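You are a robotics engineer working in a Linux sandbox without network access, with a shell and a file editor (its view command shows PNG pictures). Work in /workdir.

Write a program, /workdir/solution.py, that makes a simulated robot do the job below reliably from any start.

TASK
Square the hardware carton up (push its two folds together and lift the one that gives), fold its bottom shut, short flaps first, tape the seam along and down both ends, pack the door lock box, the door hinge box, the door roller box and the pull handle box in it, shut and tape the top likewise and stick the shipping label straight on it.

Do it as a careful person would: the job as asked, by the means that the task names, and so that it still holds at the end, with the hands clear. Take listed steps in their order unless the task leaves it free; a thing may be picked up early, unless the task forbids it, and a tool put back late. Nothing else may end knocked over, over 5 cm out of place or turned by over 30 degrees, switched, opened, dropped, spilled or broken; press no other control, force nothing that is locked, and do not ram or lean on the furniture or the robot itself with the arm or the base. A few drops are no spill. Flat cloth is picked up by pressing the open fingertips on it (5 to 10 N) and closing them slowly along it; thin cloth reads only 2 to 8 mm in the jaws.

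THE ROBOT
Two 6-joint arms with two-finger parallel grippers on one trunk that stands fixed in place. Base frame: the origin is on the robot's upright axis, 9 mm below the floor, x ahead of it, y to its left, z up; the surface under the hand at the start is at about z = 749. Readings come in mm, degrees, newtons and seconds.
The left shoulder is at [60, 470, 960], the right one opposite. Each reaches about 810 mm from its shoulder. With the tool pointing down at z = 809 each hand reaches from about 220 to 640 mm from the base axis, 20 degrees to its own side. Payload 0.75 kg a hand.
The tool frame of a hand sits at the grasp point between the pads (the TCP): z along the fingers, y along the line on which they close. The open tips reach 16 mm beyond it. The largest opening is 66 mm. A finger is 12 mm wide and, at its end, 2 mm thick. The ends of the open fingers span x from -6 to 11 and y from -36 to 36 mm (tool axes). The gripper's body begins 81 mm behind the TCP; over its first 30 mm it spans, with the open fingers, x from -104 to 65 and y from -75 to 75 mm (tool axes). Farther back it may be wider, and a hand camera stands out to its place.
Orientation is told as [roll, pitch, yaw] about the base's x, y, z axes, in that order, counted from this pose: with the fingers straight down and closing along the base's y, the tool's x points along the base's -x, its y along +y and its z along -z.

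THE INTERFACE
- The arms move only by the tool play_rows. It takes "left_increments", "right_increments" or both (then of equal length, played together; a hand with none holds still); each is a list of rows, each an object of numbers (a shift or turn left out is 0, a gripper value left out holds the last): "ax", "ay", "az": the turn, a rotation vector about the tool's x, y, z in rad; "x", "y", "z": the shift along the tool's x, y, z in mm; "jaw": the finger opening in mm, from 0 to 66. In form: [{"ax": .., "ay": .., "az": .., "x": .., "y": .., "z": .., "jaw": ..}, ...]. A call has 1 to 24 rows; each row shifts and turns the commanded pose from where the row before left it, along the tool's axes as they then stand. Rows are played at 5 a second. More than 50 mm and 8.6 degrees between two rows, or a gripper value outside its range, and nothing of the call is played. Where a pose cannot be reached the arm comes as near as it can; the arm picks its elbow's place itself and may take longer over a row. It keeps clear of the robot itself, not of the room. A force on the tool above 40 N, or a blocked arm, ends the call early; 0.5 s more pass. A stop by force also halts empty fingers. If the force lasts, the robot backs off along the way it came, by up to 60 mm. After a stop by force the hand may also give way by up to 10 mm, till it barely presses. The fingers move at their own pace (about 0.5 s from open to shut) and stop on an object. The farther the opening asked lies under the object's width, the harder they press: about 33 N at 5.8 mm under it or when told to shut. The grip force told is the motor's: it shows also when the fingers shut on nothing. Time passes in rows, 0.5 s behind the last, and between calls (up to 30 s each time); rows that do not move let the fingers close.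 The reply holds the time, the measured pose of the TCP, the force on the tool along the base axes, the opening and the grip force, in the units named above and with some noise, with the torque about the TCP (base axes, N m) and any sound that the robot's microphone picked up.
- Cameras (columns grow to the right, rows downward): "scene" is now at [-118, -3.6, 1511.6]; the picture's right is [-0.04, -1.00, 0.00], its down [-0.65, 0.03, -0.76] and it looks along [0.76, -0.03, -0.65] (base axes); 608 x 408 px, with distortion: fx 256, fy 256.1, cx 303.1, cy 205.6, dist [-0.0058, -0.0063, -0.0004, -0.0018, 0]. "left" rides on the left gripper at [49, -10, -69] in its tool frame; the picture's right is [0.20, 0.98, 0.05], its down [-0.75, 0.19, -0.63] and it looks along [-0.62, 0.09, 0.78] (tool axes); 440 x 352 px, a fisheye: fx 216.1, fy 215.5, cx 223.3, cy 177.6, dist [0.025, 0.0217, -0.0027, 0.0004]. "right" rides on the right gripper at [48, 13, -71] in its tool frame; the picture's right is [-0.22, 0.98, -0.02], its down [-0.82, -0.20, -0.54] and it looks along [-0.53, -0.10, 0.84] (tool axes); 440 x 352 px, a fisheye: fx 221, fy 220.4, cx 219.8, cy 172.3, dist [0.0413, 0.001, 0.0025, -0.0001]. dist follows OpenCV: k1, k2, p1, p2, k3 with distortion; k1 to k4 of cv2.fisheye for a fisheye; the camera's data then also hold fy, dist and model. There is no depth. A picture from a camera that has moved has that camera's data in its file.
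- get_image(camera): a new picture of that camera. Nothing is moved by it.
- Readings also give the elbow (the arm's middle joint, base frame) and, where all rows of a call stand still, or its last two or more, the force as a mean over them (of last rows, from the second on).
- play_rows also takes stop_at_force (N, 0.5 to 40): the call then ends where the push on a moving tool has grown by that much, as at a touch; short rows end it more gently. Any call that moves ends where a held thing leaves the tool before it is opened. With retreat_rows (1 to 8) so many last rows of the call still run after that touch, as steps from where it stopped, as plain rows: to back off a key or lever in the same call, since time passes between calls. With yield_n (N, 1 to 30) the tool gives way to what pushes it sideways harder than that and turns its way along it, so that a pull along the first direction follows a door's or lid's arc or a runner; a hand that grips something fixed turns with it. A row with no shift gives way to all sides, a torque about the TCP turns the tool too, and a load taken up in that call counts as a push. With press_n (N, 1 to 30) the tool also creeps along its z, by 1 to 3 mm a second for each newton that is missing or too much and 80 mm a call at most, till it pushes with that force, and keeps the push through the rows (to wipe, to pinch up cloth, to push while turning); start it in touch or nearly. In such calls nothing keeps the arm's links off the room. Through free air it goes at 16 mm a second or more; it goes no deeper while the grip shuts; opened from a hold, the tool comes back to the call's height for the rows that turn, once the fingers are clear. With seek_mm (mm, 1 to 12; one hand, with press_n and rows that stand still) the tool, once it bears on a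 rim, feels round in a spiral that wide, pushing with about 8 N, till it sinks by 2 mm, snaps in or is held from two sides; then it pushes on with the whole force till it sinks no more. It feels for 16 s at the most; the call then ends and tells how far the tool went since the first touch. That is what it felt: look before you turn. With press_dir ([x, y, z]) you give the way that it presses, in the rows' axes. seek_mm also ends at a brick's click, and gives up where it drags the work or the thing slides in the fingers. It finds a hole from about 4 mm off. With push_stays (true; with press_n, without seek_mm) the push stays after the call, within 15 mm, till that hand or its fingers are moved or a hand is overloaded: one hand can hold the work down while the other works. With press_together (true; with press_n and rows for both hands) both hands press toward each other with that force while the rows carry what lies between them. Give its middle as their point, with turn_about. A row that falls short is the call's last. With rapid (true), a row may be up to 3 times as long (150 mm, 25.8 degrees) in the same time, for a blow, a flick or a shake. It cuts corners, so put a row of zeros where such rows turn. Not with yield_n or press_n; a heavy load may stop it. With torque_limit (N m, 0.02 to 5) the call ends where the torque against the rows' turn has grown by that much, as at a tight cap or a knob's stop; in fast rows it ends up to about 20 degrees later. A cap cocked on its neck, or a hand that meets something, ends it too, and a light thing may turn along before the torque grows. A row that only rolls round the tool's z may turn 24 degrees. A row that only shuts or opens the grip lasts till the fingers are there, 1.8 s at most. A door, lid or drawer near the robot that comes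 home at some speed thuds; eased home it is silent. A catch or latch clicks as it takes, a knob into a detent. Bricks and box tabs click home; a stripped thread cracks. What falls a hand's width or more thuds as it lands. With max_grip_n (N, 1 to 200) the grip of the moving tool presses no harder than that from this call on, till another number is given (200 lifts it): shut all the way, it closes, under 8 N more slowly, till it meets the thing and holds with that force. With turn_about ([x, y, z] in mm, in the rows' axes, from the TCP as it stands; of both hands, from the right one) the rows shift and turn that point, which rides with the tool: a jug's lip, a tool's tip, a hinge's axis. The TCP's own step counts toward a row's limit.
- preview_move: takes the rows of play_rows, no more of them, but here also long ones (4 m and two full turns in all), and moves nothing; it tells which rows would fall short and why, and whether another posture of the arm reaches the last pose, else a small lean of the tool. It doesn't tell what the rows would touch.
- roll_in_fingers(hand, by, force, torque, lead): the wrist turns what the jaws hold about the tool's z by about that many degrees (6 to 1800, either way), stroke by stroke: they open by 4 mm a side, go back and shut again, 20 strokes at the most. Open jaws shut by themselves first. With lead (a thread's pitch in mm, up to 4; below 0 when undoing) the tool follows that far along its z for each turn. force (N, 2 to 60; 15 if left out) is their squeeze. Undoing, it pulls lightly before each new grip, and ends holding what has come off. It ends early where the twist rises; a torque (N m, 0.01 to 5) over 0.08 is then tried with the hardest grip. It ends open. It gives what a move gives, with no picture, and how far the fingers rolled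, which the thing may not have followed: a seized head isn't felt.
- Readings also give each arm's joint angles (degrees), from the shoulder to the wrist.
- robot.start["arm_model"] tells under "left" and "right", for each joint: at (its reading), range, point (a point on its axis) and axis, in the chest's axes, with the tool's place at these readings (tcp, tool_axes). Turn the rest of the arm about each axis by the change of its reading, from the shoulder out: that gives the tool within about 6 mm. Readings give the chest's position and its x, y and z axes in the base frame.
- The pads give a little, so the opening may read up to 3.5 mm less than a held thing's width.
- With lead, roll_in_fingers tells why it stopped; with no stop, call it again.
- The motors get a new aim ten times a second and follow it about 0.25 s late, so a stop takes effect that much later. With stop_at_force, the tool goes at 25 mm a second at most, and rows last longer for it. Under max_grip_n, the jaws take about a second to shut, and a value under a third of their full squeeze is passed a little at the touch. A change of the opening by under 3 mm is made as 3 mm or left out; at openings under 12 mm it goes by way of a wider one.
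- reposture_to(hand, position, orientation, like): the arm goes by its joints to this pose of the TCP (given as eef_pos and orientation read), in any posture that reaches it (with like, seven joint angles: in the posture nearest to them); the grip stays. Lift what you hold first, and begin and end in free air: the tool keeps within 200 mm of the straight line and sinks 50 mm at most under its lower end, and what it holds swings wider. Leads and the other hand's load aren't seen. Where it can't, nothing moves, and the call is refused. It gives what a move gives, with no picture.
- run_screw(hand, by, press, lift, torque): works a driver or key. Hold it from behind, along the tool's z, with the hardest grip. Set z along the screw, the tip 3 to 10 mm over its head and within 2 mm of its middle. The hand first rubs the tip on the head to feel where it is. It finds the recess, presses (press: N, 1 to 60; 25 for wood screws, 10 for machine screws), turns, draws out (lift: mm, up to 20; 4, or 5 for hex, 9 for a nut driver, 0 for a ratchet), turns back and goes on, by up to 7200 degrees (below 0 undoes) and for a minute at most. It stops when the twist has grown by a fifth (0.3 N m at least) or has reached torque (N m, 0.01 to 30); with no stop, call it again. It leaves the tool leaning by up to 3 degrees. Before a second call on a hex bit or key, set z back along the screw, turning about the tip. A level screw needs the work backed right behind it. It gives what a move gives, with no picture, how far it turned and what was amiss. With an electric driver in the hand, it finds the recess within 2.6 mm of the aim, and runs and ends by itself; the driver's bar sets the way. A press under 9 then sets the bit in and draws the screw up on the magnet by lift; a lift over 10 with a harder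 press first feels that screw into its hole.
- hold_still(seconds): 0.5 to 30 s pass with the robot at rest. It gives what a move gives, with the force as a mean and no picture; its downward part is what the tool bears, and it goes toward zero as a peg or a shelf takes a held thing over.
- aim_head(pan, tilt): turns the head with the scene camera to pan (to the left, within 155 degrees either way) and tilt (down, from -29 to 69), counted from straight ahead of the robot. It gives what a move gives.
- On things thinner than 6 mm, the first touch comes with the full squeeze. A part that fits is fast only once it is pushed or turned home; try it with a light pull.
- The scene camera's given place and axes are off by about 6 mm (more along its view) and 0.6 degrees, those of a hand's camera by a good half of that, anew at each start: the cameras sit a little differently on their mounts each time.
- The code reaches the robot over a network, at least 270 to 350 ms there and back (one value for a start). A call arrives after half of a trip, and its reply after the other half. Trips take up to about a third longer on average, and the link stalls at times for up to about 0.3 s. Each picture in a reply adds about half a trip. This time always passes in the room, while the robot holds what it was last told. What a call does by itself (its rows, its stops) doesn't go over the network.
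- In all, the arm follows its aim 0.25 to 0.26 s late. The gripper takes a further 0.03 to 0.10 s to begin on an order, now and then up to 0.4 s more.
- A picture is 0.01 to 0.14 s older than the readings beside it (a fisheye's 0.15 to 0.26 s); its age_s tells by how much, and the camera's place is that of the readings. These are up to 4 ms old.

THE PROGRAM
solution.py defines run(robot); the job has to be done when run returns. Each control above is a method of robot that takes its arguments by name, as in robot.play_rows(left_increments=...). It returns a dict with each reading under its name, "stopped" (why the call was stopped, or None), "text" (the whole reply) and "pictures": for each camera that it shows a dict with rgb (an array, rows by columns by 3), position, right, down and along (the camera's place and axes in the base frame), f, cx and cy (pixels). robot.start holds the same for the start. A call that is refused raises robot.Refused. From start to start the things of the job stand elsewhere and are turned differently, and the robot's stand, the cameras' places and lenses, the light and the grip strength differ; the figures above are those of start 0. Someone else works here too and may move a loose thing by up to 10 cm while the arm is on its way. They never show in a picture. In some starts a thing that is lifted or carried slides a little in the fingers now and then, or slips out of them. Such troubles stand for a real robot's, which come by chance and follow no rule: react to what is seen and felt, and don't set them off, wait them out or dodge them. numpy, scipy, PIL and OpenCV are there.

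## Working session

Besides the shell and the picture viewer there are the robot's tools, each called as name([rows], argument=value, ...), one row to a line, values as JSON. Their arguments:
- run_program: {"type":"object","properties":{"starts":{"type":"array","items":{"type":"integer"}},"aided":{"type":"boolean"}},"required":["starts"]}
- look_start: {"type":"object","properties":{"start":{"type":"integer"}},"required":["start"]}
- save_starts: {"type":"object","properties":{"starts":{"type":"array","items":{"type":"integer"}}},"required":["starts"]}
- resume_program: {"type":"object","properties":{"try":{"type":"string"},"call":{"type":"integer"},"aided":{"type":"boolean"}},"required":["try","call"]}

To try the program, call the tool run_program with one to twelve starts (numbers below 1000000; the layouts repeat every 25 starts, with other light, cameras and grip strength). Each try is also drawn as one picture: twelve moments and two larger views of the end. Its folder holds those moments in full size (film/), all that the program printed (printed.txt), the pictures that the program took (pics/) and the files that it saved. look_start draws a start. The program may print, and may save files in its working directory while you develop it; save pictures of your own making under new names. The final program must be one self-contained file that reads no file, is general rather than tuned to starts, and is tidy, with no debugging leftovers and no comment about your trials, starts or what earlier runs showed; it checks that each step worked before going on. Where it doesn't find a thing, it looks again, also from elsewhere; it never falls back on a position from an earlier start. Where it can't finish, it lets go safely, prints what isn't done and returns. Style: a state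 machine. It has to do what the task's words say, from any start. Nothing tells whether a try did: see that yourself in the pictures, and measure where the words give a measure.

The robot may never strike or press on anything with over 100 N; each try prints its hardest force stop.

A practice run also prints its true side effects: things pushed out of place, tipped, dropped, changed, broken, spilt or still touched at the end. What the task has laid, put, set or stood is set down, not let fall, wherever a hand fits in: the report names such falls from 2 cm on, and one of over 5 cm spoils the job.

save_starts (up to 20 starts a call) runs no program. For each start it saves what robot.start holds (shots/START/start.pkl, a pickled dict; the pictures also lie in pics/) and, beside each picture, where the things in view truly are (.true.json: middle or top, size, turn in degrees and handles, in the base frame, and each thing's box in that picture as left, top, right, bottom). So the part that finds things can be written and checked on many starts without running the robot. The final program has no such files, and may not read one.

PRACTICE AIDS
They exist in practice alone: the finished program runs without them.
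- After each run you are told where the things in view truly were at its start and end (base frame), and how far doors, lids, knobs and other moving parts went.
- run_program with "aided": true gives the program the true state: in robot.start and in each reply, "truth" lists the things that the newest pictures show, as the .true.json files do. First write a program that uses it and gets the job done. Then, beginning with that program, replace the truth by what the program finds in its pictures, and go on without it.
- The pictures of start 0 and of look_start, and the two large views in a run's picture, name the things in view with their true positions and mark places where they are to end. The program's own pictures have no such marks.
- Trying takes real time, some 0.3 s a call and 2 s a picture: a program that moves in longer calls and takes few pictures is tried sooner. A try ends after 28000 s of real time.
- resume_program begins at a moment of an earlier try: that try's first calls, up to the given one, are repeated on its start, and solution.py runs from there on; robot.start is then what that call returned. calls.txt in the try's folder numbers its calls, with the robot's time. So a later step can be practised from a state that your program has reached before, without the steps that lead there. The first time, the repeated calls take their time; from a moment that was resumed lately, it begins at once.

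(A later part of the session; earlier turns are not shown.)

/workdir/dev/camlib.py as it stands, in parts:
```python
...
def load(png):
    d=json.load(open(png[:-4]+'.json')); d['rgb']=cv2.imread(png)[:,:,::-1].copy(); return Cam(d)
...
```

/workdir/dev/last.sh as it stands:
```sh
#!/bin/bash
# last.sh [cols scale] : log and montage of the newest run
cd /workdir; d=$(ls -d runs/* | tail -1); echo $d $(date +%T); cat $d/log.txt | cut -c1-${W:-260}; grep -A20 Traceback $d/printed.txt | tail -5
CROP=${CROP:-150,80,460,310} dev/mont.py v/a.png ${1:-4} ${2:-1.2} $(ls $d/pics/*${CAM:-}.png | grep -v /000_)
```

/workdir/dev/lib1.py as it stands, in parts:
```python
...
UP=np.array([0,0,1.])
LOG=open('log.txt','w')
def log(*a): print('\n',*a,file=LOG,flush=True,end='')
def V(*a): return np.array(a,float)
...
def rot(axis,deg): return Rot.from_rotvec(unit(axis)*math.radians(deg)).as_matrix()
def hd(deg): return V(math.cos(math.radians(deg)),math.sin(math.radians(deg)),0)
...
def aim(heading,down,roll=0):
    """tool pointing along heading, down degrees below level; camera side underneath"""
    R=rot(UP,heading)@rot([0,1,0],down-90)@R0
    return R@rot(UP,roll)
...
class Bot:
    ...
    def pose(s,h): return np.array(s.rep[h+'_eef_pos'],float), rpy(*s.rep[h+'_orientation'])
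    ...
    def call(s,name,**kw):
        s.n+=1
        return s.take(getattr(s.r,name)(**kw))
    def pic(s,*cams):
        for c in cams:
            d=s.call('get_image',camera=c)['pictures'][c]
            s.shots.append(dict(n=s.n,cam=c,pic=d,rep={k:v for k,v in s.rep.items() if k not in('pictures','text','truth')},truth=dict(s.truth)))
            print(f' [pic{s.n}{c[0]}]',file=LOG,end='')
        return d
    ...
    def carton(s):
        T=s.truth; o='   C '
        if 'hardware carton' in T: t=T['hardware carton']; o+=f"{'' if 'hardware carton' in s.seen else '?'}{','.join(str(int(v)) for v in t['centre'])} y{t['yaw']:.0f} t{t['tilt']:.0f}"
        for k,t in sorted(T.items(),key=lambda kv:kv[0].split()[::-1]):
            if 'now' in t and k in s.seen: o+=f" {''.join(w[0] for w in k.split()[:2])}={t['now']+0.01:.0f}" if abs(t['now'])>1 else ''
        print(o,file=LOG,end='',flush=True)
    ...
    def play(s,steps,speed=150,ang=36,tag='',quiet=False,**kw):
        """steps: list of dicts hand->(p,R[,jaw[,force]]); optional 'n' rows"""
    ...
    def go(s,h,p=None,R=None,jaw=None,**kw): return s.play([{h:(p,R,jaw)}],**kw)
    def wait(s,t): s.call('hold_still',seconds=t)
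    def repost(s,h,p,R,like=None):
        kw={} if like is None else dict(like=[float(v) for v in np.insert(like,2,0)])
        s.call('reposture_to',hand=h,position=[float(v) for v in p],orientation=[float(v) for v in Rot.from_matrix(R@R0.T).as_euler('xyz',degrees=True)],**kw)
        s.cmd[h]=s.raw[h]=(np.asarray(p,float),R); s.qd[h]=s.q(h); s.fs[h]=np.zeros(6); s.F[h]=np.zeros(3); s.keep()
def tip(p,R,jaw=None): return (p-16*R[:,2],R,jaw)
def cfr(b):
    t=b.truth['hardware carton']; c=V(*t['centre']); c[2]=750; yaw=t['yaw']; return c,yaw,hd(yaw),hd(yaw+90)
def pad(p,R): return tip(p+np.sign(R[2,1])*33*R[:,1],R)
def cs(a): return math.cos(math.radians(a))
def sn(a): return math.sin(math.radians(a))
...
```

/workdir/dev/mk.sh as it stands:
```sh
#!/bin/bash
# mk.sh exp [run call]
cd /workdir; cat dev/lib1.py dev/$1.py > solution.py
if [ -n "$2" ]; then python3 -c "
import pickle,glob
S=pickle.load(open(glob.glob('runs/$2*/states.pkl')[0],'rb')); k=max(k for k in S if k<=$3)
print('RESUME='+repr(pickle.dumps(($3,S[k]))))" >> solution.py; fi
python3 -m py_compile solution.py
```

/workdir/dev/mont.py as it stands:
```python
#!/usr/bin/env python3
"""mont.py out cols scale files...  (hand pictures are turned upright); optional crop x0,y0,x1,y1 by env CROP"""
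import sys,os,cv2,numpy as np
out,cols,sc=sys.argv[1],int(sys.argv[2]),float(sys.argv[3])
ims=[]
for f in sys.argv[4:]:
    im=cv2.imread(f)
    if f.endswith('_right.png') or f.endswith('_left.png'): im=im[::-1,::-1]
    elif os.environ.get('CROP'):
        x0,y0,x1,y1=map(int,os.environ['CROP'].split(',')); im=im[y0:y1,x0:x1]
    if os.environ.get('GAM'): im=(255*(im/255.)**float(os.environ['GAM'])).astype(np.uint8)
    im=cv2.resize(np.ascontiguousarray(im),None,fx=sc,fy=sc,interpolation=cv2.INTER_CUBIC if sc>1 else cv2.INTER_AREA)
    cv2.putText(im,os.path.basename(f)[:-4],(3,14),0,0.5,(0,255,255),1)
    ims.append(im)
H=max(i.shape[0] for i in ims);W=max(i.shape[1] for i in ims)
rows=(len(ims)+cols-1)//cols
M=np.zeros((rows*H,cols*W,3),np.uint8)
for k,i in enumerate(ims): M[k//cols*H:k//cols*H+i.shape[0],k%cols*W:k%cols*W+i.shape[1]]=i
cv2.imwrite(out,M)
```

```bash
cd /workdir && python3 -c "
import json
for t in json.load(open('shots/7/pics/000_scene.true.json'))['things']: print(t)
" | cut -c1-420
```

```text
{'name': 'hardware carton', 'centre': [399.0, 17.0, 751.0], 'size': [210.0, 101.0, 4.0], 'yaw': -87.0, 'tilt': 0, 'foot_top_z': [750.0, 753.0]}
{'name': 'door lock box', 'centre': [693.0, 240.0, 769.0], 'size': [118.0, 55.0, 38.0], 'yaw': 177.0, 'tilt': 0, 'foot_top_z': [750.0, 788.0], 'box': [147, 166, 168, 197]}
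{'name': 'hardware carton inside', 'top': [354.0, 15.0, 828.0], 'size': [198.0, 138.0], 'yaw': -87.0}
{'name': 'door hinge box', 'centre': [576.0, 241.0, 765.0], 'size': [91.0, 53.0, 32.0], 'yaw': 81.0, 'tilt': 0, 'foot_top_z': [750.0, 781.0], 'box': [142, 195, 173, 214]}
{'name': 'door roller box', 'centre': [345.0, 280.0, 770.0], 'size': [78.0, 49.0, 40.0], 'yaw': -104.0, 'tilt': 0, 'foot_top_z': [750.0, 790.0], 'box': [124, 254, 160, 275]}
{'name': 'pull handle box', 'centre': [482.0, 303.0, 764.0], 'size': [110.0, 44.0, 30.0], 'yaw': 116.0, 'tilt': 0, 'foot_top_z': [750.0, 779.0], 'box': [118, 215, 157, 247]}
{'name': 'shipping label', 'centre': [639.0, -331.0, 825.0], 'size': [76.0, 114.0, 0.0], 'yaw': -88.0, 'tilt': 0, 'foot_top_z': [824.0, 825.0], 'box': [295, 141, 324, 163]}
{'name': 'hardware carton back bottom flap', 'centre': [317.0, -136.0, 760.0], 'handles': [[289.0, -172.0, 760.0]], 'moves': 'turns', 'axis': [0.05, -1.0, 0.0], 'pivot': [355.0, -135.0, 760.0], 'now': 0.0, 'shut_open': [90.0, 0.0], 'box': [248, 225, 316, 261]}
{'name': 'hardware carton front bottom flap', 'centre': [310.0, 13.0, 751.0], 'handles': [[279.0, 46.0, 751.0]], 'moves': 'turns', 'axis': [-0.05, 1.0, 0.0], 'pivot': [348.0, 15.0, 751.0], 'now': 0.0, 'shut_open': [90.0, 0.0], 'box': [203, 242, 271, 278]}
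{'name': 'hardware carton left bottom flap', 'centre': [312.0, 44.0, 758.0], 'handles': [[284.0, 18.0, 759.0]], 'moves': 'turns', 'axis': [0.05, -1.0, 0.03], 'pivot': [350.0, 45.0, 758.0], 'now': 0.0, 'shut_open': [90.0, 0.0], 'box': [199, 240, 251, 276]}
{'name': 'hardware carton left wall', 'centre': [397.0, 48.0, 758.0], 'moves': 'turns', 'axis': [-1.0, -0.05, 0.0], 'pivot': [401.0, -27.0, 759.0], 'now': 2.0, 'shut_open': [90.0, 0.0], 'box': [194, 218, 246, 255]}
{'name': 'hardware carton back wall', 'centre': [406.0, -132.0, 760.0], 'moves': 'turns', 'axis': [-1.0, -0.05, 0.0], 'pivot': [411.0, -237.0, 759.0], 'now': 178.0, 'shut_open': [90.0, 0.0], 'box': [239, 202, 310, 241]}
{'name': 'hardware carton left top flap', 'centre': [482.0, 52.0, 758.0], 'handles': [[512.0, 53.0, 758.0]], 'moves': 'turns', 'axis': [-0.05, 1.0, -0.03], 'pivot': [444.0, 50.0, 758.0], 'now': 0.0, 'shut_open': [90.0, 0.0], 'box': [193, 202, 238, 230]}
{'name': 'hardware carton back top flap', 'centre': [494.0, -128.0, 760.0], 'handles': [[524.0, -127.0, 760.0]], 'moves': 'turns', 'axis': [-0.05, 1.0, 0.0], 'pivot': [456.0, -130.0, 760.0], 'now': 0.0, 'shut_open': [90.0, 0.0], 'box': [235, 187, 297, 216]}
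{'name': 'hardware carton front top flap', 'centre': [487.0, 22.0, 751.0], 'handles': [[517.0, 23.0, 751.0]], 'moves': 'turns', 'axis': [0.05, -1.0, 0.0], 'pivot': [449.0, 20.0, 751.0], 'now': 0.0, 'shut_open': [90.0, 0.0], 'box': [234, 202, 240, 218]}
```

```bash
cd /workdir && cat > dev/e3.py <<'E'
def main(b):
    b.call('aim_head',pan=0,tilt=50)
    b.repost('left',V(330,300,950),aim(0,60,90)); b.repost('right',V(350,-200,950),aim(0,90))
    c,yaw,X,Y=cfr(b)
    R=rot([1,0,0],-2.5)@aim(yaw+90,80)
    b.play([{'right':tip(c+X*75+UP*40,R),'left':(None,None,0)},{'right':tip(c+X*75+UP*11,R)+(-UP*4,),'speed':40}]); b.carton()
    b.play([{'right':tip(V(505,-70,761),R)+(-UP*5,),'speed':40}]); b.carton()
    c,yaw,X,Y=cfr(b)
    RR=aim(yaw+180,65,90); RL=aim(yaw+90,45,90)
    b.play([{'right':tip(V(500,-70,820),R)},{'right':pad(c+X*275+UP*50,RR)}],quiet=True)
    b.play([{'left':tip(c+X*25-Y*145+UP*40,RL)}])
    for z in (8,4,0,-4,-8): b.play([{'left':tip(c+X*25-Y*145+UP*z,RL)}],speed=50)
    z=b.pose('left')[0][2]+16*RL[2,2]-750+6
    b.play([{'left':tip(c+X*25-Y*145+UP*25,RL)},{'left':tip(c+X*25-Y*145+UP*z,RL)}],speed=50); b.pic('left')
    b.play([{'left':tip(c+X*25-Y*112+UP*z,RL)}],speed=20); b.carton(); b.pic('left')
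    b.play([{'left':tip(c+X*25-Y*112+UP*(z-3),RL)+(-UP*12,),'n':5}],speed=20); b.carton(); b.pic('left')
    b.play([{'right':pad(c+X*275+UP*2,RR)},{'right':pad(c+X*252+UP*2,RR)+(-X*4,),'speed':30}]); b.carton()
    for a in (4,8,14,20,30,45,60,75,90):
        r=143
        b.play([{'right':pad(c+X*(105+r*cs(a))+UP*(r*sn(a)),RR)+(-X*4*cs(a),)}],speed=40);b.carton()
    b.pic('scene','left','right')
    for a in (85,80,70,60,45):
        b.play([{'right':pad(c+X*(105+r*cs(a))+UP*(r*sn(a)),RR)}],speed=40);b.carton()
    b.wait(10); b.carton(); b.pic('scene')
E
dev/mk.sh e3
```

```text
(no output)
```

run_program(starts=[7], aided=true)

```text
start 7: the program ran to its end; ended at 69 s after 38 calls; force stops 0; side effects: hp carton right is still touched; hp carton front bottom is still touched; picture: runs/013_start7/film.png
truly, at the start (base frame, mm): hardware carton middle [399.0, 17.0, 751.0], turned -87.0 degrees; door lock box middle [693.0, 240.0, 769.0], turned 177.0 degrees; hardware carton inside top [354.0, 15.0, 828.0], turned -87.0 degrees; door hinge box middle [576.0, 241.0, 765.0], turned 81.0 degrees; door roller box middle [345.0, 280.0, 770.0], turned -104.0 degrees; pull handle box middle [482.0, 303.0, 764.0], turned 116.0 degrees; shipping label middle [639.0, -331.0, 825.0], turned -88.0 degrees; hardware carton back bottom flap middle [317.0, -136.0, 760.0], turned to 0.0 degrees (shut 90.0, open 0.0); hardware carton front bottom flap middle [310.0, 13.0, 751.0], turned to 0.0 degrees (shut 90.0, open 0.0); hardware carton left bottom flap middle [312.0, 44.0, 758.0], turned to 0.0 degrees (shut 90.0, open 0.0); hardware carton left wall middle [397.0, 48.0, 758.0], turned to 2.0 degrees (shut 90.0, open 0.0); hardware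 carton back wall middle [406.0, -132.0, 760.0], turned to 178.0 degrees (shut 90.0, open 0.0); hardware carton left top flap middle [482.0, 52.0, 758.0], turned to 0.0 degrees (shut 90.0, open 0.0); hardware carton back top flap middle [494.0, -128.0, 760.0], turned to 0.0 degrees (shut 90.0, open 0.0); hardware carton front top flap middle [487.0, 22.0, 751.0], turned to 0.0 degrees (shut 90.0, open 0.0)
truly, at the end (base frame, mm): hardware carton middle [492.0, 13.0, 751.0], turned -88.0 degrees; door lock box middle [693.0, 240.0, 769.0], turned 177.0 degrees; hardware carton inside top [448.0, 11.0, 828.0], turned -88.0 degrees; door hinge box middle [576.0, 241.0, 765.0], turned 81.0 degrees; door roller box middle [345.0, 280.0, 770.0], turned -104.0 degrees; pull handle box middle [482.0, 303.0, 764.0], turned 116.0 degrees; shipping label middle [639.0, -331.0, 825.0], turned -88.0 degrees; hardware carton front bottom flap middle [404.0, 9.0, 751.0], turned to -0.0 degrees (shut 90.0, open 0.0); hardware carton right wall middle [499.0, -146.0, 805.0], turned to 44.6 degrees (shut 90.0, open 0.0); hardware carton back wall middle [497.0, -93.0, 861.0], turned to 135.4 degrees (shut 90.0, open 0.0); hardware carton left bottom flap middle [405.0, 62.0, 807.0], turned to 0.0 degrees (shut 90.0, open 0.0); hardware carton right bottom flap middle [415.0, -150.0, 805.0], turned to -0.0 degrees (shut 90.0, open 0.0); hardware carton right top flap middle [584.0, -143.0, 805.0], turned to -0.0 degrees (shut 90.0, open 0.0); hardware carton back bottom flap middle [408.0, -97.0, 861.0], turned to 0.0 degrees (shut 90.0, open 0.0); hardware carton back top flap middle [586.0, -89.0, 861.0], turned to 0.0 degrees (shut 90.0, open 0.0); hardware carton left wall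 middle [490.0, 66.0, 807.0], turned to 44.6 degrees (shut 90.0, open 0.0)
truly, parts that move: hardware carton back bottom flap turns from 90 (shut) to 0 (open) degrees: 0 at the start, 0 to 0 on the way, 0 at the end; hardware carton front bottom flap turns from 90 (shut) to 0 (open) degrees: 0 at the start, 0 to 0.5 on the way, -0 at the end; hardware carton left bottom flap turns from 90 (shut) to 0 (open) degrees: 0 at the start, 0 to 0 on the way, 0 at the end; hardware carton left wall turns from 90 (shut) to 0 (open) degrees: 2 at the start, 2 to 87.6 on the way, 44.6 at the end; hardware carton back wall turns from 90 (shut) to 0 (open) degrees: 178 at the start, 92.4 to 178 on the way, 135.4 at the end; hardware carton left top flap turns from 90 (shut) to 0 (open) degrees: 0 at the start, 0 to 0 on the way, 0 at the end; hardware carton back top flap turns from 90 (shut) to 0 (open) degrees: 0 at the start, 0 to 0 on the way, 0 at the end; hardware carton front top flap turns from 90 (shut) to 0 (open) degrees: 0 at the start, 0 to 0 on the way, 0 at the end
```

```bash
cd /workdir && dev/last.sh 4 1
```

```text
runs/013_start7 22:14:04

 #4  |l 330,301,950 e0,1,0 F3,-1,-4 P0,0,-1 g0.0 |r 400,-58,778 e0,0,1 F1,1,10 P1,1,-6 g65.6   C 399,18,751 y-87 t0 bw=178 lw=2
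 #5  |r 495,-63,778 e-8,6,1 F-14,-11,6 P0,-1,-5 g65.9   C 481,13,751 y-87 t0 bw=178 lw=2
 #7  |l 325,-19,802 e-1,1,1 F-2,12,3 P0,0,0 g0.0
 #8  |l 326,-22,772 e0,-2,2 F-3,12,5 P0,0,-1 g0.0
 #9  |l 326,-23,768 e0,-2,3 F-2,11,5 P0,0,-1 g0.0
 #10  |l 326,-23,763 e0,-3,2 F-2,11,5 P0,-1,-1 g0.0
 #11  |l 326,-23,760 e0,-3,3 F-1,8,5 P1,-1,-1 g0.0
 #12  |l 326,-22,758 e0,-2,4 F-3,12,7 P0,-1,-2 g0.0
 #13  |l 325,-22,766 e-1,-2,2 F-2,11,4 P0,0,1 g0.0 [pic14l]
 #15  |l 358,-21,766 e-1,-3,3 F-4,12,5 P-1,1,-1 g0.0   C ?481,9,751 y-87 t0 bw=178 lw=2 [pic16l]
 #17  |l 359,-21,761 e0,-3,0 F-3,5,14 P-1,2,-10 g0.0   C ?481,9,751 y-87 t0 bw=178 lw=2 [pic18l]
 #19  |r 495,-220,781 e2,-5,1 F-8,-12,3 P-2,4,4 g65.9   C ?481,9,751 y-87 t0 bw=178 lw=2
 #20  |r 496,-219,786 e3,-8,-3 F2,-10,-6 P-1,5,5 g65.9   C ?481,9,751 y-87 t0 bw=176 lw=4
 #21  |r 496,-218,795 e4,-8,-3 F2,-8,-7 P-1,5,5 g65.9   C ?481,9,751 y-87 t0 bw=173 lw=7
 #22  |r 497,-215,810 e4,-8,-3 F2,-9,-6 P0,5,4 g65.9   C ?481,9,751 y-87 t0 bw=167 lw=13
 #23  |r 498,-211,825 e5,-8,-2 F2,-10,-6 P0,5,4 g65.9   C ?481,9,751 y-87 t0 bw=161 lw=19
 #24  |r 497,-200,850 e5,-7,0 F2,-8,-4 P-1,4,5 g65.9   C ?481,9,751 y-87 t0 bw=150 lw=30
 #25  |r 497,-176,883 e6,-6,3 F1,-7,-2 P-2,3,3 g65.9   C ?481,9,751 y-87 t0 bw=135 lw=45
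 #26  |r 495,-145,907 e6,-4,5 F-8,-11,2 P-1,3,-1 g65.9   C ?481,9,751 y-87 t0 bw=120 lw=61
 #27  |r 493,-112,922 e6,-6,5 F-10,-10,1 P-1,2,-2 g65.9   C ?481,9,751 y-87 t0 bw=106 lw=74
 #28  |r 493,-78,928 e8,-9,6 F-9,-10,1 P-1,1,-1 g65.9   C ?481,9,751 y-87 t0 bw=93 lw=88 [pic29s] [pic30l] [pic31r]
 #32  |r 492,-86,927 e7,-5,6 F13,8,3 P-1,0,-2 g65.9   C 492,13,752 y-88 t0 bw=96 lw=84 rw=84
 #33  |r 494,-99,925 e7,-6,6 F14,6,5 P-1,1,-3 g65.9   C 492,13,752 y-88 t0 bw=101 lw=79 rw=79
 #34  |r 495,-124,917 e7,-7,4 F13,6,2 P-1,1,-2 g65.9   C 492,13,751 y-88 t0 bw=111 lw=69 rw=69
 #35  |r 496,-146,906 e7,-6,4 F14,5,1 P0,2,-1 g65.9   C 492,13,751 y-88 t0 bw=120 lw=60 rw=60
 #36  |r 497,-177,882 e6,-7,2 F12,3,1 P-1,1,-2 g65.9   C 492,13,751 y-88 t0 bw=135 lw=45 rw=45   C 492,13,751 y-88 t0 bw=135 lw=45 rw=45 [pic38s]
```

View /workdir/v/a.png

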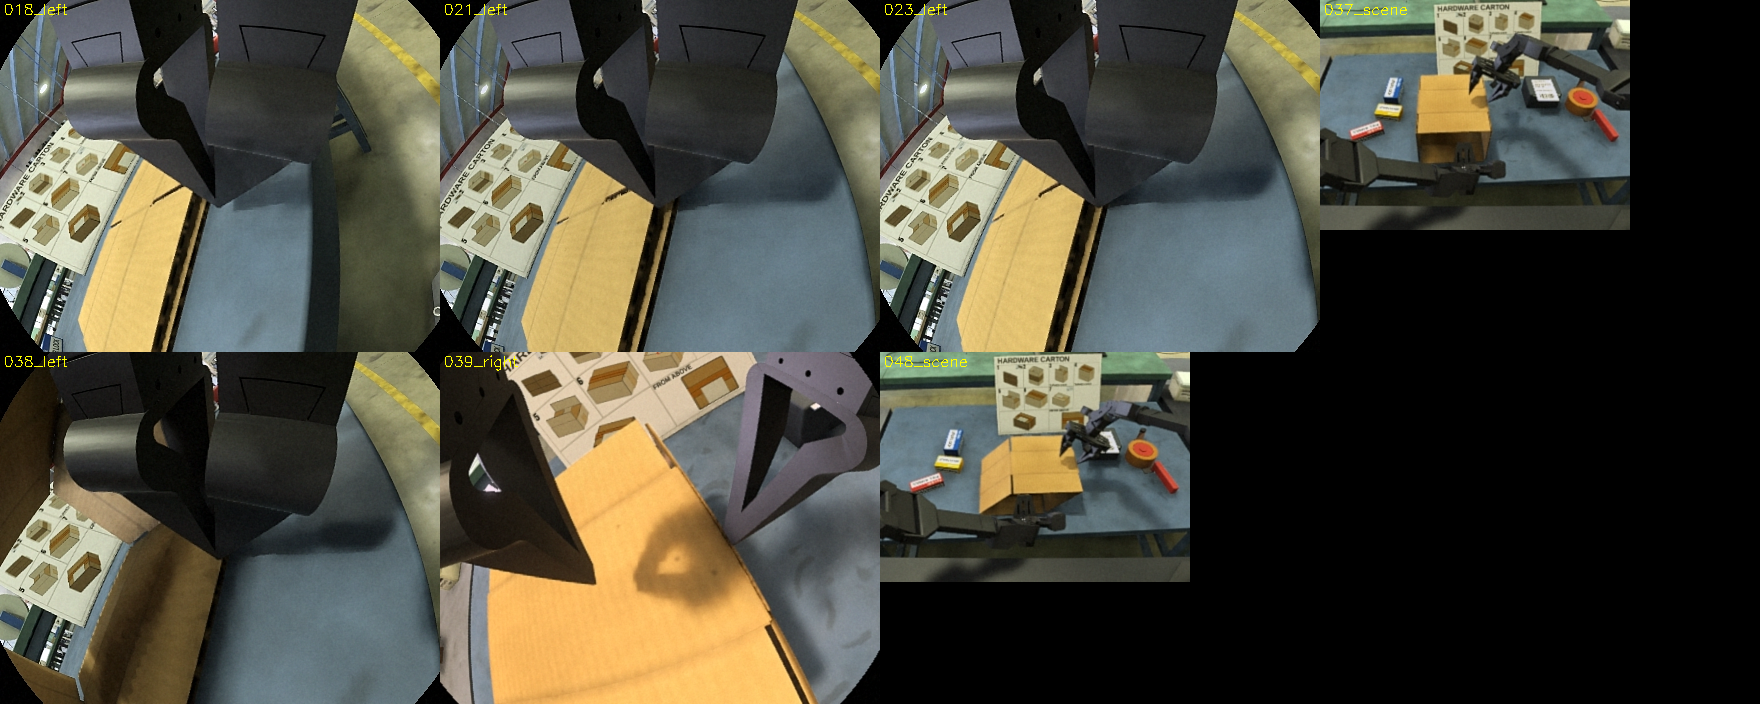

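```bash
cd /workdir && cat > dev/e3.py <<'E'
def main(b):
    c=V(492,13,750); yaw=-88; X=hd(yaw); Y=hd(yaw+90)
    RR=aim(yaw+180,65,90)
    def arc(a,r=140,out=0): 
        return {'right':pad(c+X*(105+r*cs(a)+out)+UP*(r*sn(a)),RR)}
    a0=90
    for top,w in ((90,0),(90,20),(105,0),(120,0),(135,0)):
        b.play([arc(a) for a in np.linspace(a0,top,8)],speed=80); b.carton()
        if w: b.wait(w)
        a=top
        while a>15:
            a-=15; b.play([arc(a+7),arc(a,out=4)],speed=80,quiet=True)
            now=[b.truth[k]['now'] for k in ('left wall','right wall') if k in b.seen][0]
            log('   ',a,now)
            if now>a+8: break
        b.wait(3); b.carton(); a0=a
    b.pic('scene')
E
dev/mk.sh e3 013 31
```

```text
(no output)
```

resume_program(try="013_start7", call=28, aided=true)

```text
start 7: the program ran to its end; ended at 145 s after 36 calls; force stops 0; side effects: hp carton front bottom is still touched; picture: runs/014_start7/film.png
truly, at the start (base frame, mm): hardware carton middle [399.0, 17.0, 751.0], turned -87.0 degrees; door lock box middle [693.0, 240.0, 769.0], turned 177.0 degrees; hardware carton inside top [354.0, 15.0, 828.0], turned -87.0 degrees; door hinge box middle [576.0, 241.0, 765.0], turned 81.0 degrees; door roller box middle [345.0, 280.0, 770.0], turned -104.0 degrees; pull handle box middle [482.0, 303.0, 764.0], turned 116.0 degrees; shipping label middle [639.0, -331.0, 825.0], turned -88.0 degrees; hardware carton back bottom flap middle [317.0, -136.0, 760.0], turned to 0.0 degrees (shut 90.0, open 0.0); hardware carton front bottom flap middle [310.0, 13.0, 751.0], turned to 0.0 degrees (shut 90.0, open 0.0); hardware carton left bottom flap middle [312.0, 44.0, 758.0], turned to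 0.0 degrees (shut 90.0, open 0.0); hardware carton left wall middle [397.0, 48.0, 758.0], turned to 2.0 degrees (shut 90.0, open 0.0); hardware carton back wall middle [406.0, -132.0, 760.0], turned to 178.0 degrees (shut 90.0, open 0.0); hardware carton left top flap middle [482.0, 52.0, 758.0], turned to 0.0 degrees (shut 90.0, open 0.0); hardware carton back top flap middle [494.0, -128.0, 760.0], turned to 0.0 degrees (shut 90.0, open 0.0); hardware carton front top flap middle [487.0, 22.0, 751.0], turned to 0.0 degrees (shut 90.0, open 0.0)
truly, at the end (base frame, mm): hardware carton middle [494.0, 16.0, 751.0], turned -86.0 degrees; door lock box middle [693.0, 240.0, 769.0], turned 177.0 degrees; hardware carton inside top [449.0, 13.0, 828.0], turned -86.0 degrees; door hinge box middle [576.0, 241.0, 765.0], turned 81.0 degrees; door roller box middle [345.0, 280.0, 770.0], turned -104.0 degrees; pull handle box middle [482.0, 303.0, 764.0], turned 116.0 degrees; shipping label middle [639.0, -331.0, 825.0], turned -88.0 degrees; hardware carton front bottom flap middle [405.0, 10.0, 751.0], turned to -0.0 degrees (shut 90.0, open 0.0); hardware carton right wall middle [501.0, -111.0, 825.0], turned to 74.7 degrees (shut 90.0, open 0.0); hardware carton right bottom flap middle [417.0, -116.0, 825.0], turned to -0.0 degrees (shut 90.0, open 0.0); hardware carton back wall middle [496.0, -24.0, 900.0], turned to 105.3 degrees (shut 90.0, open 0.0); hardware carton right top flap middle [586.0, -105.0, 825.0], turned to -0.0 degrees (shut 90.0, open 0.0); hardware carton back bottom flap middle [407.0, -29.0, 900.0], turned to 0.0 degrees (shut 90.0, open 0.0); hardware carton left bottom flap middle [403.0, 97.0, 826.0], turned to 0.0 degrees (shut 90.0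, open 0.0); hardware carton back top flap middle [585.0, -18.0, 900.0], turned to 0.0 degrees (shut 90.0, open 0.0); hardware carton left wall middle [488.0, 103.0, 826.0], turned to 74.7 degrees (shut 90.0, open 0.0)
truly, parts that move: hardware carton back bottom flap turns from 90 (shut) to 0 (open) degrees: 0 at the start, 0 to 0 on the way, 0 at the end; hardware carton front bottom flap turns from 90 (shut) to 0 (open) degrees: 0 at the start, -0.5 to 0.5 on the way, -0 at the end; hardware carton left bottom flap turns from 90 (shut) to 0 (open) degrees: 0 at the start, 0 to 0 on the way, 0 at the end; hardware carton left wall turns from 90 (shut) to 0 (open) degrees: 2 at the start, 2 to 133 on the way, 74.7 at the end; hardware carton back wall turns from 90 (shut) to 0 (open) degrees: 178 at the start, 47 to 178 on the way, 105.3 at the end; hardware carton left top flap turns from 90 (shut) to 0 (open) degrees: 0 at the start, 0 to 0 on the way, 0 at the end; hardware carton back top flap turns from 90 (shut) to 0 (open) degrees: 0 at the start, 0 to 0 on the way, 0 at the end; hardware carton front top flap turns from 90 (shut) to 0 (open) degrees: 0 at the start, 0 to 0.2 on the way, 0.2 at the end
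```

```bash
cd /workdir && dev/last.sh 4 1
```

```text
runs/014_start7 22:18:18

 #32  |r 494,-69,928 e-1,0,10 F-15,-10,4 P1,1,-5 g65.8   C 492,13,752 y-87 t0 bw=89 lw=91
     75 76.0
     60 58.6
     45 43.2
     30 29.7
     15 17.6   C 493,16,751 y-87 t0 bw=161 lw=19
 #39  |r 496,-72,919 e1,-3,1 F-15,-12,-3 P0,0,1 g65.9   C 493,16,751 y-87 t0 bw=91 lw=89
     75 72.7
     60 58.9
     45 45.3
     30 40.6   C 493,16,751 y-86 t0 bw=139 lw=41
 #46  |r 496,-36,916 e3,-4,3 F-15,-14,-2 P0,1,0 g65.9   C 494,16,751 y-86 t0 bw=77 lw=103
     90 87.7
     75 73.3
     60 58.6
     45 46.1
     30 40.9   C 494,16,751 y-86 t0 bw=139 lw=41
 #53  |r 496,-3,902 e4,-4,3 F-16,-16,-2 P0,1,0 g65.9   C 494,16,751 y-86 t0 bw=62 lw=118
     105 102.8
     90 88.3
     75 73.6
     60 59.3
     45 56.1   C 494,16,751 y-86 t0 bw=124 lw=56
 #60 right far |r 492,21,875 e1,-9,-3 F-6,-7,3 P0,0,0 g65.9 <<right hand out of reach, approached as far as the arm can: row 15 (row 15: joint 2 at its end (1 is at the shoulder); short by 10.0 mm and 1.0 degrees)>>   C 494,16,751 y-86 t0 bw=47 lw=133
 #61 right far |r 491,-8,904 e-1,-5,5 F18,15,1 P-4,-4,3 g65.9
     120 116.0
     105 101.2
     90 87.2
     75 75.0
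     60 74.7   C 494,16,751 y-86 t0 bw=105 lw=75 [pic67s]
```

```bash
cd /workdir && head -3 runs/014_start7/calls.txt; tail -2 runs/014_start7/calls.txt; cat > dev/e3.py <<'E'
def main(b):
    c=V(492,13,750); yaw=-88; X=hd(yaw); Y=hd(yaw+90)
    RR=aim(yaw+180,65,90)
    def arc(a,r=140,out=0): 
        return {'right':pad(c+X*(105+r*cs(a)+out)+UP*(r*sn(a)),aim(yaw+180,65-max(0,a-90)*.4,90))}
    a0=90
    for top,w in ((135,0),(135,5),(135,10),(135,20),(135,30),(135,30)):
        b.play([arc(a) for a in np.linspace(a0,top,6)],speed=120); b.carton()
        if w: b.wait(w)
        b.play([arc(a,out=4) for a in np.linspace(top,60,6)],speed=120,quiet=True); b.carton()
        b.wait(5); b.carton(); a0=60
    for i in range(3): b.wait(20); b.carton()
    b.pic('scene')
E
dev/mk.sh e3 013 28
```

```text
1 1.4 s aim_head
2 3.4 s reposture_to
3 5.2 s reposture_to
63 143.9 s hold_still
64 144.2 s get_image
```

resume_program(try="013_start7", call=28, aided=true)

```text
start 7: the program ran to its end; ended at 282 s after 27 calls; force stops 0; side effects: hp carton front bottom is still touched; picture: runs/015_start7/film.png
truly, at the start (base frame, mm): hardware carton middle [399.0, 17.0, 751.0], turned -87.0 degrees; door lock box middle [693.0, 240.0, 769.0], turned 177.0 degrees; hardware carton inside top [354.0, 15.0, 828.0], turned -87.0 degrees; door hinge box middle [576.0, 241.0, 765.0], turned 81.0 degrees; door roller box middle [345.0, 280.0, 770.0], turned -104.0 degrees; pull handle box middle [482.0, 303.0, 764.0], turned 116.0 degrees; shipping label middle [639.0, -331.0, 825.0], turned -88.0 degrees; hardware carton back bottom flap middle [317.0, -136.0, 760.0], turned to 0.0 degrees (shut 90.0, open 0.0); hardware carton front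 bottom flap middle [310.0, 13.0, 751.0], turned to 0.0 degrees (shut 90.0, open 0.0); hardware carton left bottom flap middle [312.0, 44.0, 758.0], turned to 0.0 degrees (shut 90.0, open 0.0); hardware carton left wall middle [397.0, 48.0, 758.0], turned to 2.0 degrees (shut 90.0, open 0.0); hardware carton back wall middle [406.0, -132.0, 760.0], turned to 178.0 degrees (shut 90.0, open 0.0); hardware carton left top flap middle [482.0, 52.0, 758.0], turned to 0.0 degrees (shut 90.0, open 0.0); hardware carton back top flap middle [494.0, -128.0, 760.0], turned to 0.0 degrees (shut 90.0, open 0.0); hardware carton front top flap middle [487.0, 22.0, 751.0], turned to 0.0 degrees (shut 90.0, open 0.0)
truly, at the end (base frame, mm): hardware carton middle [493.0, 13.0, 751.0], turned -87.0 degrees; door lock box middle [693.0, 240.0, 769.0], turned 177.0 degrees; hardware carton inside top [448.0, 11.0, 828.0], turned -87.0 degrees; door hinge box middle [576.0, 241.0, 765.0], turned 81.0 degrees; pull handle box middle [482.0, 303.0, 764.0], turned 116.0 degrees; shipping label middle [639.0, -331.0, 825.0], turned -88.0 degrees; hardware carton front bottom flap middle [404.0, 9.0, 751.0], turned to -0.0 degrees (shut 90.0, open 0.0); hardware carton right wall middle [498.0, -92.0, 828.0], turned to 91.2 degrees (shut 90.0, open 0.0); hardware carton right bottom flap middle [413.0, -96.0, 828.0], turned to 0.0 degrees (shut 90.0, open 0.0); hardware carton right top flap middle [583.0, -88.0, 828.0], turned to 0.0 degrees (shut 90.0, open 0.0); hardware carton back bottom flap middle [404.0, 12.0, 905.0], turned to 0.0 degrees (shut 90.0, open 0.0); hardware carton back wall middle [493.0, 16.0, 905.0], turned to 88.8 degrees (shut 90.0, open 0.0); hardware carton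 left bottom flap middle [403.0, 118.0, 828.0], turned to -0.0 degrees (shut 90.0, open 0.0); hardware carton back top flap middle [581.0, 21.0, 905.0], turned to 0.0 degrees (shut 90.0, open 0.0); hardware carton left wall middle [488.0, 121.0, 828.0], turned to 91.2 degrees (shut 90.0, open 0.0); hardware carton front top flap middle [582.0, 17.0, 751.0], turned to 0.1 degrees (shut 90.0, open 0.0)
truly, parts that move: hardware carton back bottom flap turns from 90 (shut) to 0 (open) degrees: 0 at the start, 0 to 0 on the way, 0 at the end; hardware carton front bottom flap turns from 90 (shut) to 0 (open) degrees: 0 at the start, 0 to 0.1 on the way, -0 at the end; hardware carton left bottom flap turns from 90 (shut) to 0 (open) degrees: 0 at the start, 0 to 0 on the way, -0 at the end; hardware carton left wall turns from 90 (shut) to 0 (open) degrees: 2 at the start, 2 to 134.2 on the way, 91.2 at the end; hardware carton back wall turns from 90 (shut) to 0 (open) degrees: 178 at the start, 45.8 to 178 on the way, 88.8 at the end; hardware carton left top flap turns from 90 (shut) to 0 (open) degrees: 0 at the start, 0 to 0 on the way, 0 at the end; hardware carton back top flap turns from 90 (shut) to 0 (open) degrees: 0 at the start, 0 to 0 on the way, 0 at the end; hardware carton front top flap turns from 90 (shut) to 0 (open) degrees: 0 at the start, 0 to 0.1 on the way, 0.1 at the end
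```

```bash
cd /workdir && W=400 dev/last.sh 4 1 | sed 's/ C [0-9,]* y-[0-9]* t0 bw=[0-9]*//g'
```

```text
runs/015_start7 22:24:03

 #29  |r 492,18,887 e0,-2,4 F-10,-11,1 P0,0,0 g65.9   lw=133 rw=133   lw=74 rw=74   lw=74 rw=74
 #32  |r 494,18,888 e2,-2,4 F-9,-8,2 P0,0,0 g65.9   lw=133 rw=133   lw=89 rw=89   lw=89 rw=89
 #36  |r 494,17,887 e2,-3,4 F-13,-12,2 P-1,0,0 g65.9   lw=133 rw=133   lw=90 rw=90   lw=90 rw=90
 #40  |r 493,19,885 e1,-1,2 F-14,-12,2 P0,0,1 g65.9   lw=134 rw=134   lw=91 rw=91   lw=91 rw=91
 #44  |r 494,19,885 e2,-1,2 F-11,-9,2 P0,0,-1 g65.9   lw=134 rw=134   lw=91 rw=91   lw=91 rw=91
 #48  |r 492,18,887 e0,-2,4 F-14,-12,1 P0,0,0 g65.9   lw=133 rw=133   lw=91 rw=91   lw=91 rw=91   lw=91 rw=91   lw=91 rw=91   lw=91 rw=91 [pic55s]
```

```bash
cd /workdir && ls v; ls runs/003_start0/pics runs/004_start0/pics runs/005_start7/pics | grep png | tr '\n' ' '; cat dev/e2.py | head -40; python3 -c "
import pickle
for s in range(20):
    d=pickle.load(open(f'shots/{s}/start.pkl','rb'))
    import json,glob
    for f in glob.glob(f'shots/{s}/pics/*.true.json'):
        for t in json.load(open(f))['things']:
            if 'gun' in t['name'] or 'tape' in t['name']: print(s,t)
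" | cut -c1-250 | head -20
```

```text
a.png
b.png
mask_left.png
mask_right.png
000_left.png 000_right.png 000_scene.png 027_right.png 030_right.png 034_right.png 037_right.png 040_right.png 044_right.png 047_right.png 051_right.png 054_right.png 058_right.png 059_scene.png 000_left.png 000_right.png 000_scene.png 004_right.png 006_right.png 009_right.png 011_right.png 015_right.png 044_right.png 047_right.png 050_right.png 053_right.png 055_scene.png 000_left.png 000_right.png 000_scene.png 003_scene.png 011_left.png 012_right.png 016_left.png 017_right.png 018_scene.png 024_scene.png 027_scene.png 030_scene.png 039_scene.png def main(b):
    for h in SH:
        p,R=fk(h,b.q(h)); log(p-b.pose(h)[0],np.degrees(Rot.from_matrix(R@b.pose(h)[1].T).as_rotvec()),iks(h,p,R))
    H='right'
    b.go(H,[400,-300,1000],aim(0,90))
    b.go(H,[600,-400,850],aim(0,105)); b.pic(H)
    b.go(H,[620,-400,840],aim(0,98)); b.pic(H)
    b.go(H,[590,-400,840],aim(-90,90)); b.pic(H)
    b.go(H,[580,-440,835],aim(-90,115)); b.pic(H)
    b.go(H,[580,-400,850],aim(0,90))
    b.go(H,[580,-400,835],aim(80,90)); b.pic(H)
    b.go(H,[400,-300,1000],aim(0,90))
    b.go(H,[400,-300,900],aim(0,90))
    b.wait(2);b.status([H])
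    b.go(H,[400,-300,1000],aim(0,90))
    b.wait(2);b.status([H])
    b.go(H,[400,-300,1100],aim(0,90))
    b.go(H,[400,-300,1000],aim(0,90))
    b.go(H,[500,-300,1000],aim(0,90))
    b.go(H,[400,-300,1000],aim(0,90))
    for i in range(6): b.go(H,[400,-300,1000+2*i],aim(0,90))
    for i in range(6): b.go(H,[400,-300,1010-2*i],aim(0,90))
    b.play([{'left':([400,130,900],aim(0,90),0),'right':([400,-100,1000],aim(90,35))}]); b.pic(H)
    b.go('left',None,aim(-90,90)); b.pic(H)
    b.go('left',None,None,66); b.wait(0.5); b.pic(H)
    b.go('left',None,aim(90,90),0);  b.pic(H)
    log(b.call('aim_head',pan=0,tilt=55)['text'][-200:]); b.pic('scene')
3 {'name': 'red tape gun', 'centre': [432.0, -348.0, 774.0], 'size': [307.0, 125.0, 58.0], 'yaw': 50.0, 'tilt': 0, 'foot_top_z': [745.0, 803.0], 'handles': [[384.0, -430.0, 774.0]], 'box': [368, 228, 453, 292]}
3 {'name': 'red tape gun', 'centre': [432.0, -348.0, 774.0], 'size': [307.0, 125.0, 58.0], 'yaw': 50.0, 'tilt': 0, 'foot_top_z': [745.0, 803.0], 'handles': [[384.0, -430.0, 774.0]], 'box': [28, 147, 146, 248]}
3 {'name': 'red tape gun', 'centre': [432.0, -348.0, 774.0], 'size': [307.0, 125.0, 58.0], 'yaw': 50.0, 'tilt': 0, 'foot_top_z': [745.0, 803.0], 'handles': [[384.0, -430.0, 774.0]]}
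5 {'name': 'red tape gun', 'centre': [476.0, -419.0, 779.0], 'size': [307.0, 125.0, 58.0], 'yaw': -27.0, 'tilt': 0, 'foot_top_z': [750.0, 808.0], 'handles': [[385.0, -392.0, 779.0]], 'box': [447, 149, 502, 223]}
5 {'name': 'red tape gun', 'centre': [476.0, -419.0, 779.0], 'size': [307.0, 125.0, 58.0], 'yaw': -27.0, 'tilt': 0, 'foot_top_z': [750.0, 808.0], 'handles': [[385.0, -392.0, 779.0]], 'box': [39, 142, 83, 235]}
5 {'name': 'red tape gun', 'centre': [476.0, -419.0, 779.0], 'size': [307.0, 125.0, 58.0], 'yaw': -27.0, 'tilt': 0, 'foot_top_z': [750.0, 808.0], 'handles': [[385.0, -392.0, 779.0]]}
12 {'name': 'red tape gun', 'centre': [452.0, -480.0, 764.0], 'size': [307.0, 125.0, 58.0], 'yaw': -23.0, 'tilt': 0, 'foot_top_z': [735.0, 793.0], 'handles': [[359.0, -460.0, 764.0]], 'box': [419, 150, 466, 218]}
12 {'name': 'red tape gun', 'centre': [452.0, -480.0, 764.0], 'size': [307.0, 125.0, 58.0], 'yaw': -23.0, 'tilt': 0, 'foot_top_z': [735.0, 793.0], 'handles': [[359.0, -460.0, 764.0]], 'box': [255, -36, 404, 194]}
12 {'name': 'red tape gun', 'centre': [452.0, -480.0, 764.0], 'size': [307.0, 125.0, 58.0], 'yaw': -23.0, 'tilt': 0, 'foot_top_z': [735.0, 793.0], 'handles': [[359.0, -460.0, 764.0]]}
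15 {'name': 'red tape gun', 'centre': [554.0, -476.0, 769.0], 'size': [307.0, 125.0, 58.0], 'yaw': 82.0, 'tilt': 0, 'foot_top_z': [740.0, 798.0], 'handles': [[558.0, -571.0, 769.0]], 'box': [476, 198, 594, 258]}
15 {'name': 'red tape gun', 'centre': [554.0, -476.0, 769.0], 'size': [307.0, 125.0, 58.0], 'yaw': 82.0, 'tilt': 0, 'foot_top_z': [740.0, 798.0], 'handles': [[558.0, -571.0, 769.0]], 'box': [258, 101, 373, 168]}
15 {'name': 'red tape gun', 'centre': [554.0, -476.0, 769.0], 'size': [307.0, 125.0, 58.0], 'yaw': 82.0, 'tilt': 0, 'foot_top_z': [740.0, 798.0], 'handles': [[558.0, -571.0, 769.0]], 'box': [-66, 108, -38, 162]}
```

```bash
cd /workdir && GAM=0.7 dev/mont.py v/a.png 3 1.3 runs/004_start0/pics/0{04,06,09,11,15}_right.png runs/003_start0/pics/040_right.png
```

```text
(no output)
```

View /workdir/v/a.png

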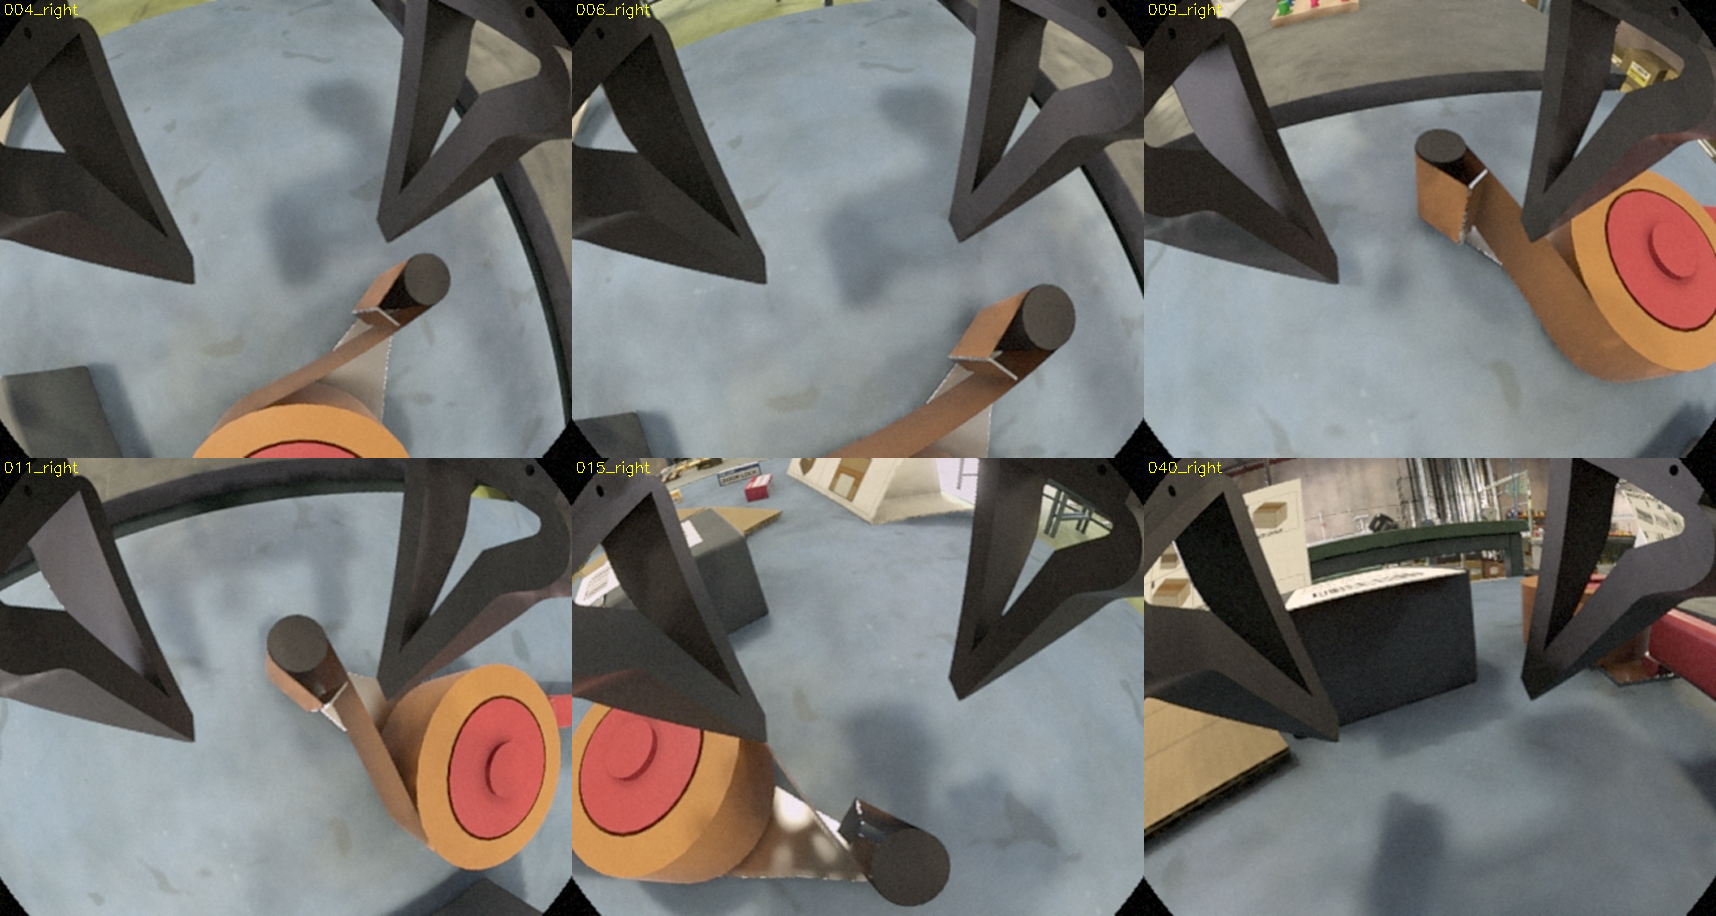

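```bash
cd /workdir && cat >> dev/lib1.py <<'E'
def gun(b):
    t=b.truth.get('red tape gun')
    if t: print('   G','' if 'red tape gun' in b.seen else '?',t['centre'],t['handles'],t['yaw'],t['tilt'],t['foot_top_z'],file=LOG,end='',flush=True)
def news(b,known=set()):
    for k in b.seen:
        if k not in known and not any(w in k for w in('flap','wall','box','inside')): known.add(k); log('NEW',b.truth[k])
E
cat > dev/e5.py <<'E'
def main(b):
    H='right'
    b.call('aim_head',pan=-20,tilt=50)
    b.repost('left',V(330,300,950),aim(-60,70)); b.repost('right',V(350,-150,1000),aim(0,90))
    news(b); b.pic('scene')
    t=b.truth['red tape gun']; g=V(*t['centre']); gy=t['yaw']; hp=V(*t['handles'][0])
    b.go(H,g+UP*130,aim(gy,120)); b.pic(H)
    b.go(H,g+UP*110,aim(gy+90,115)); b.pic(H)
    b.go(H,hp+UP*90,aim(gy,90)); b.pic(H)
    b.go(H,hp+UP*50,aim(gy,90)); b.pic(H)
E
dev/mk.sh e5
```

```text
(no output)
```

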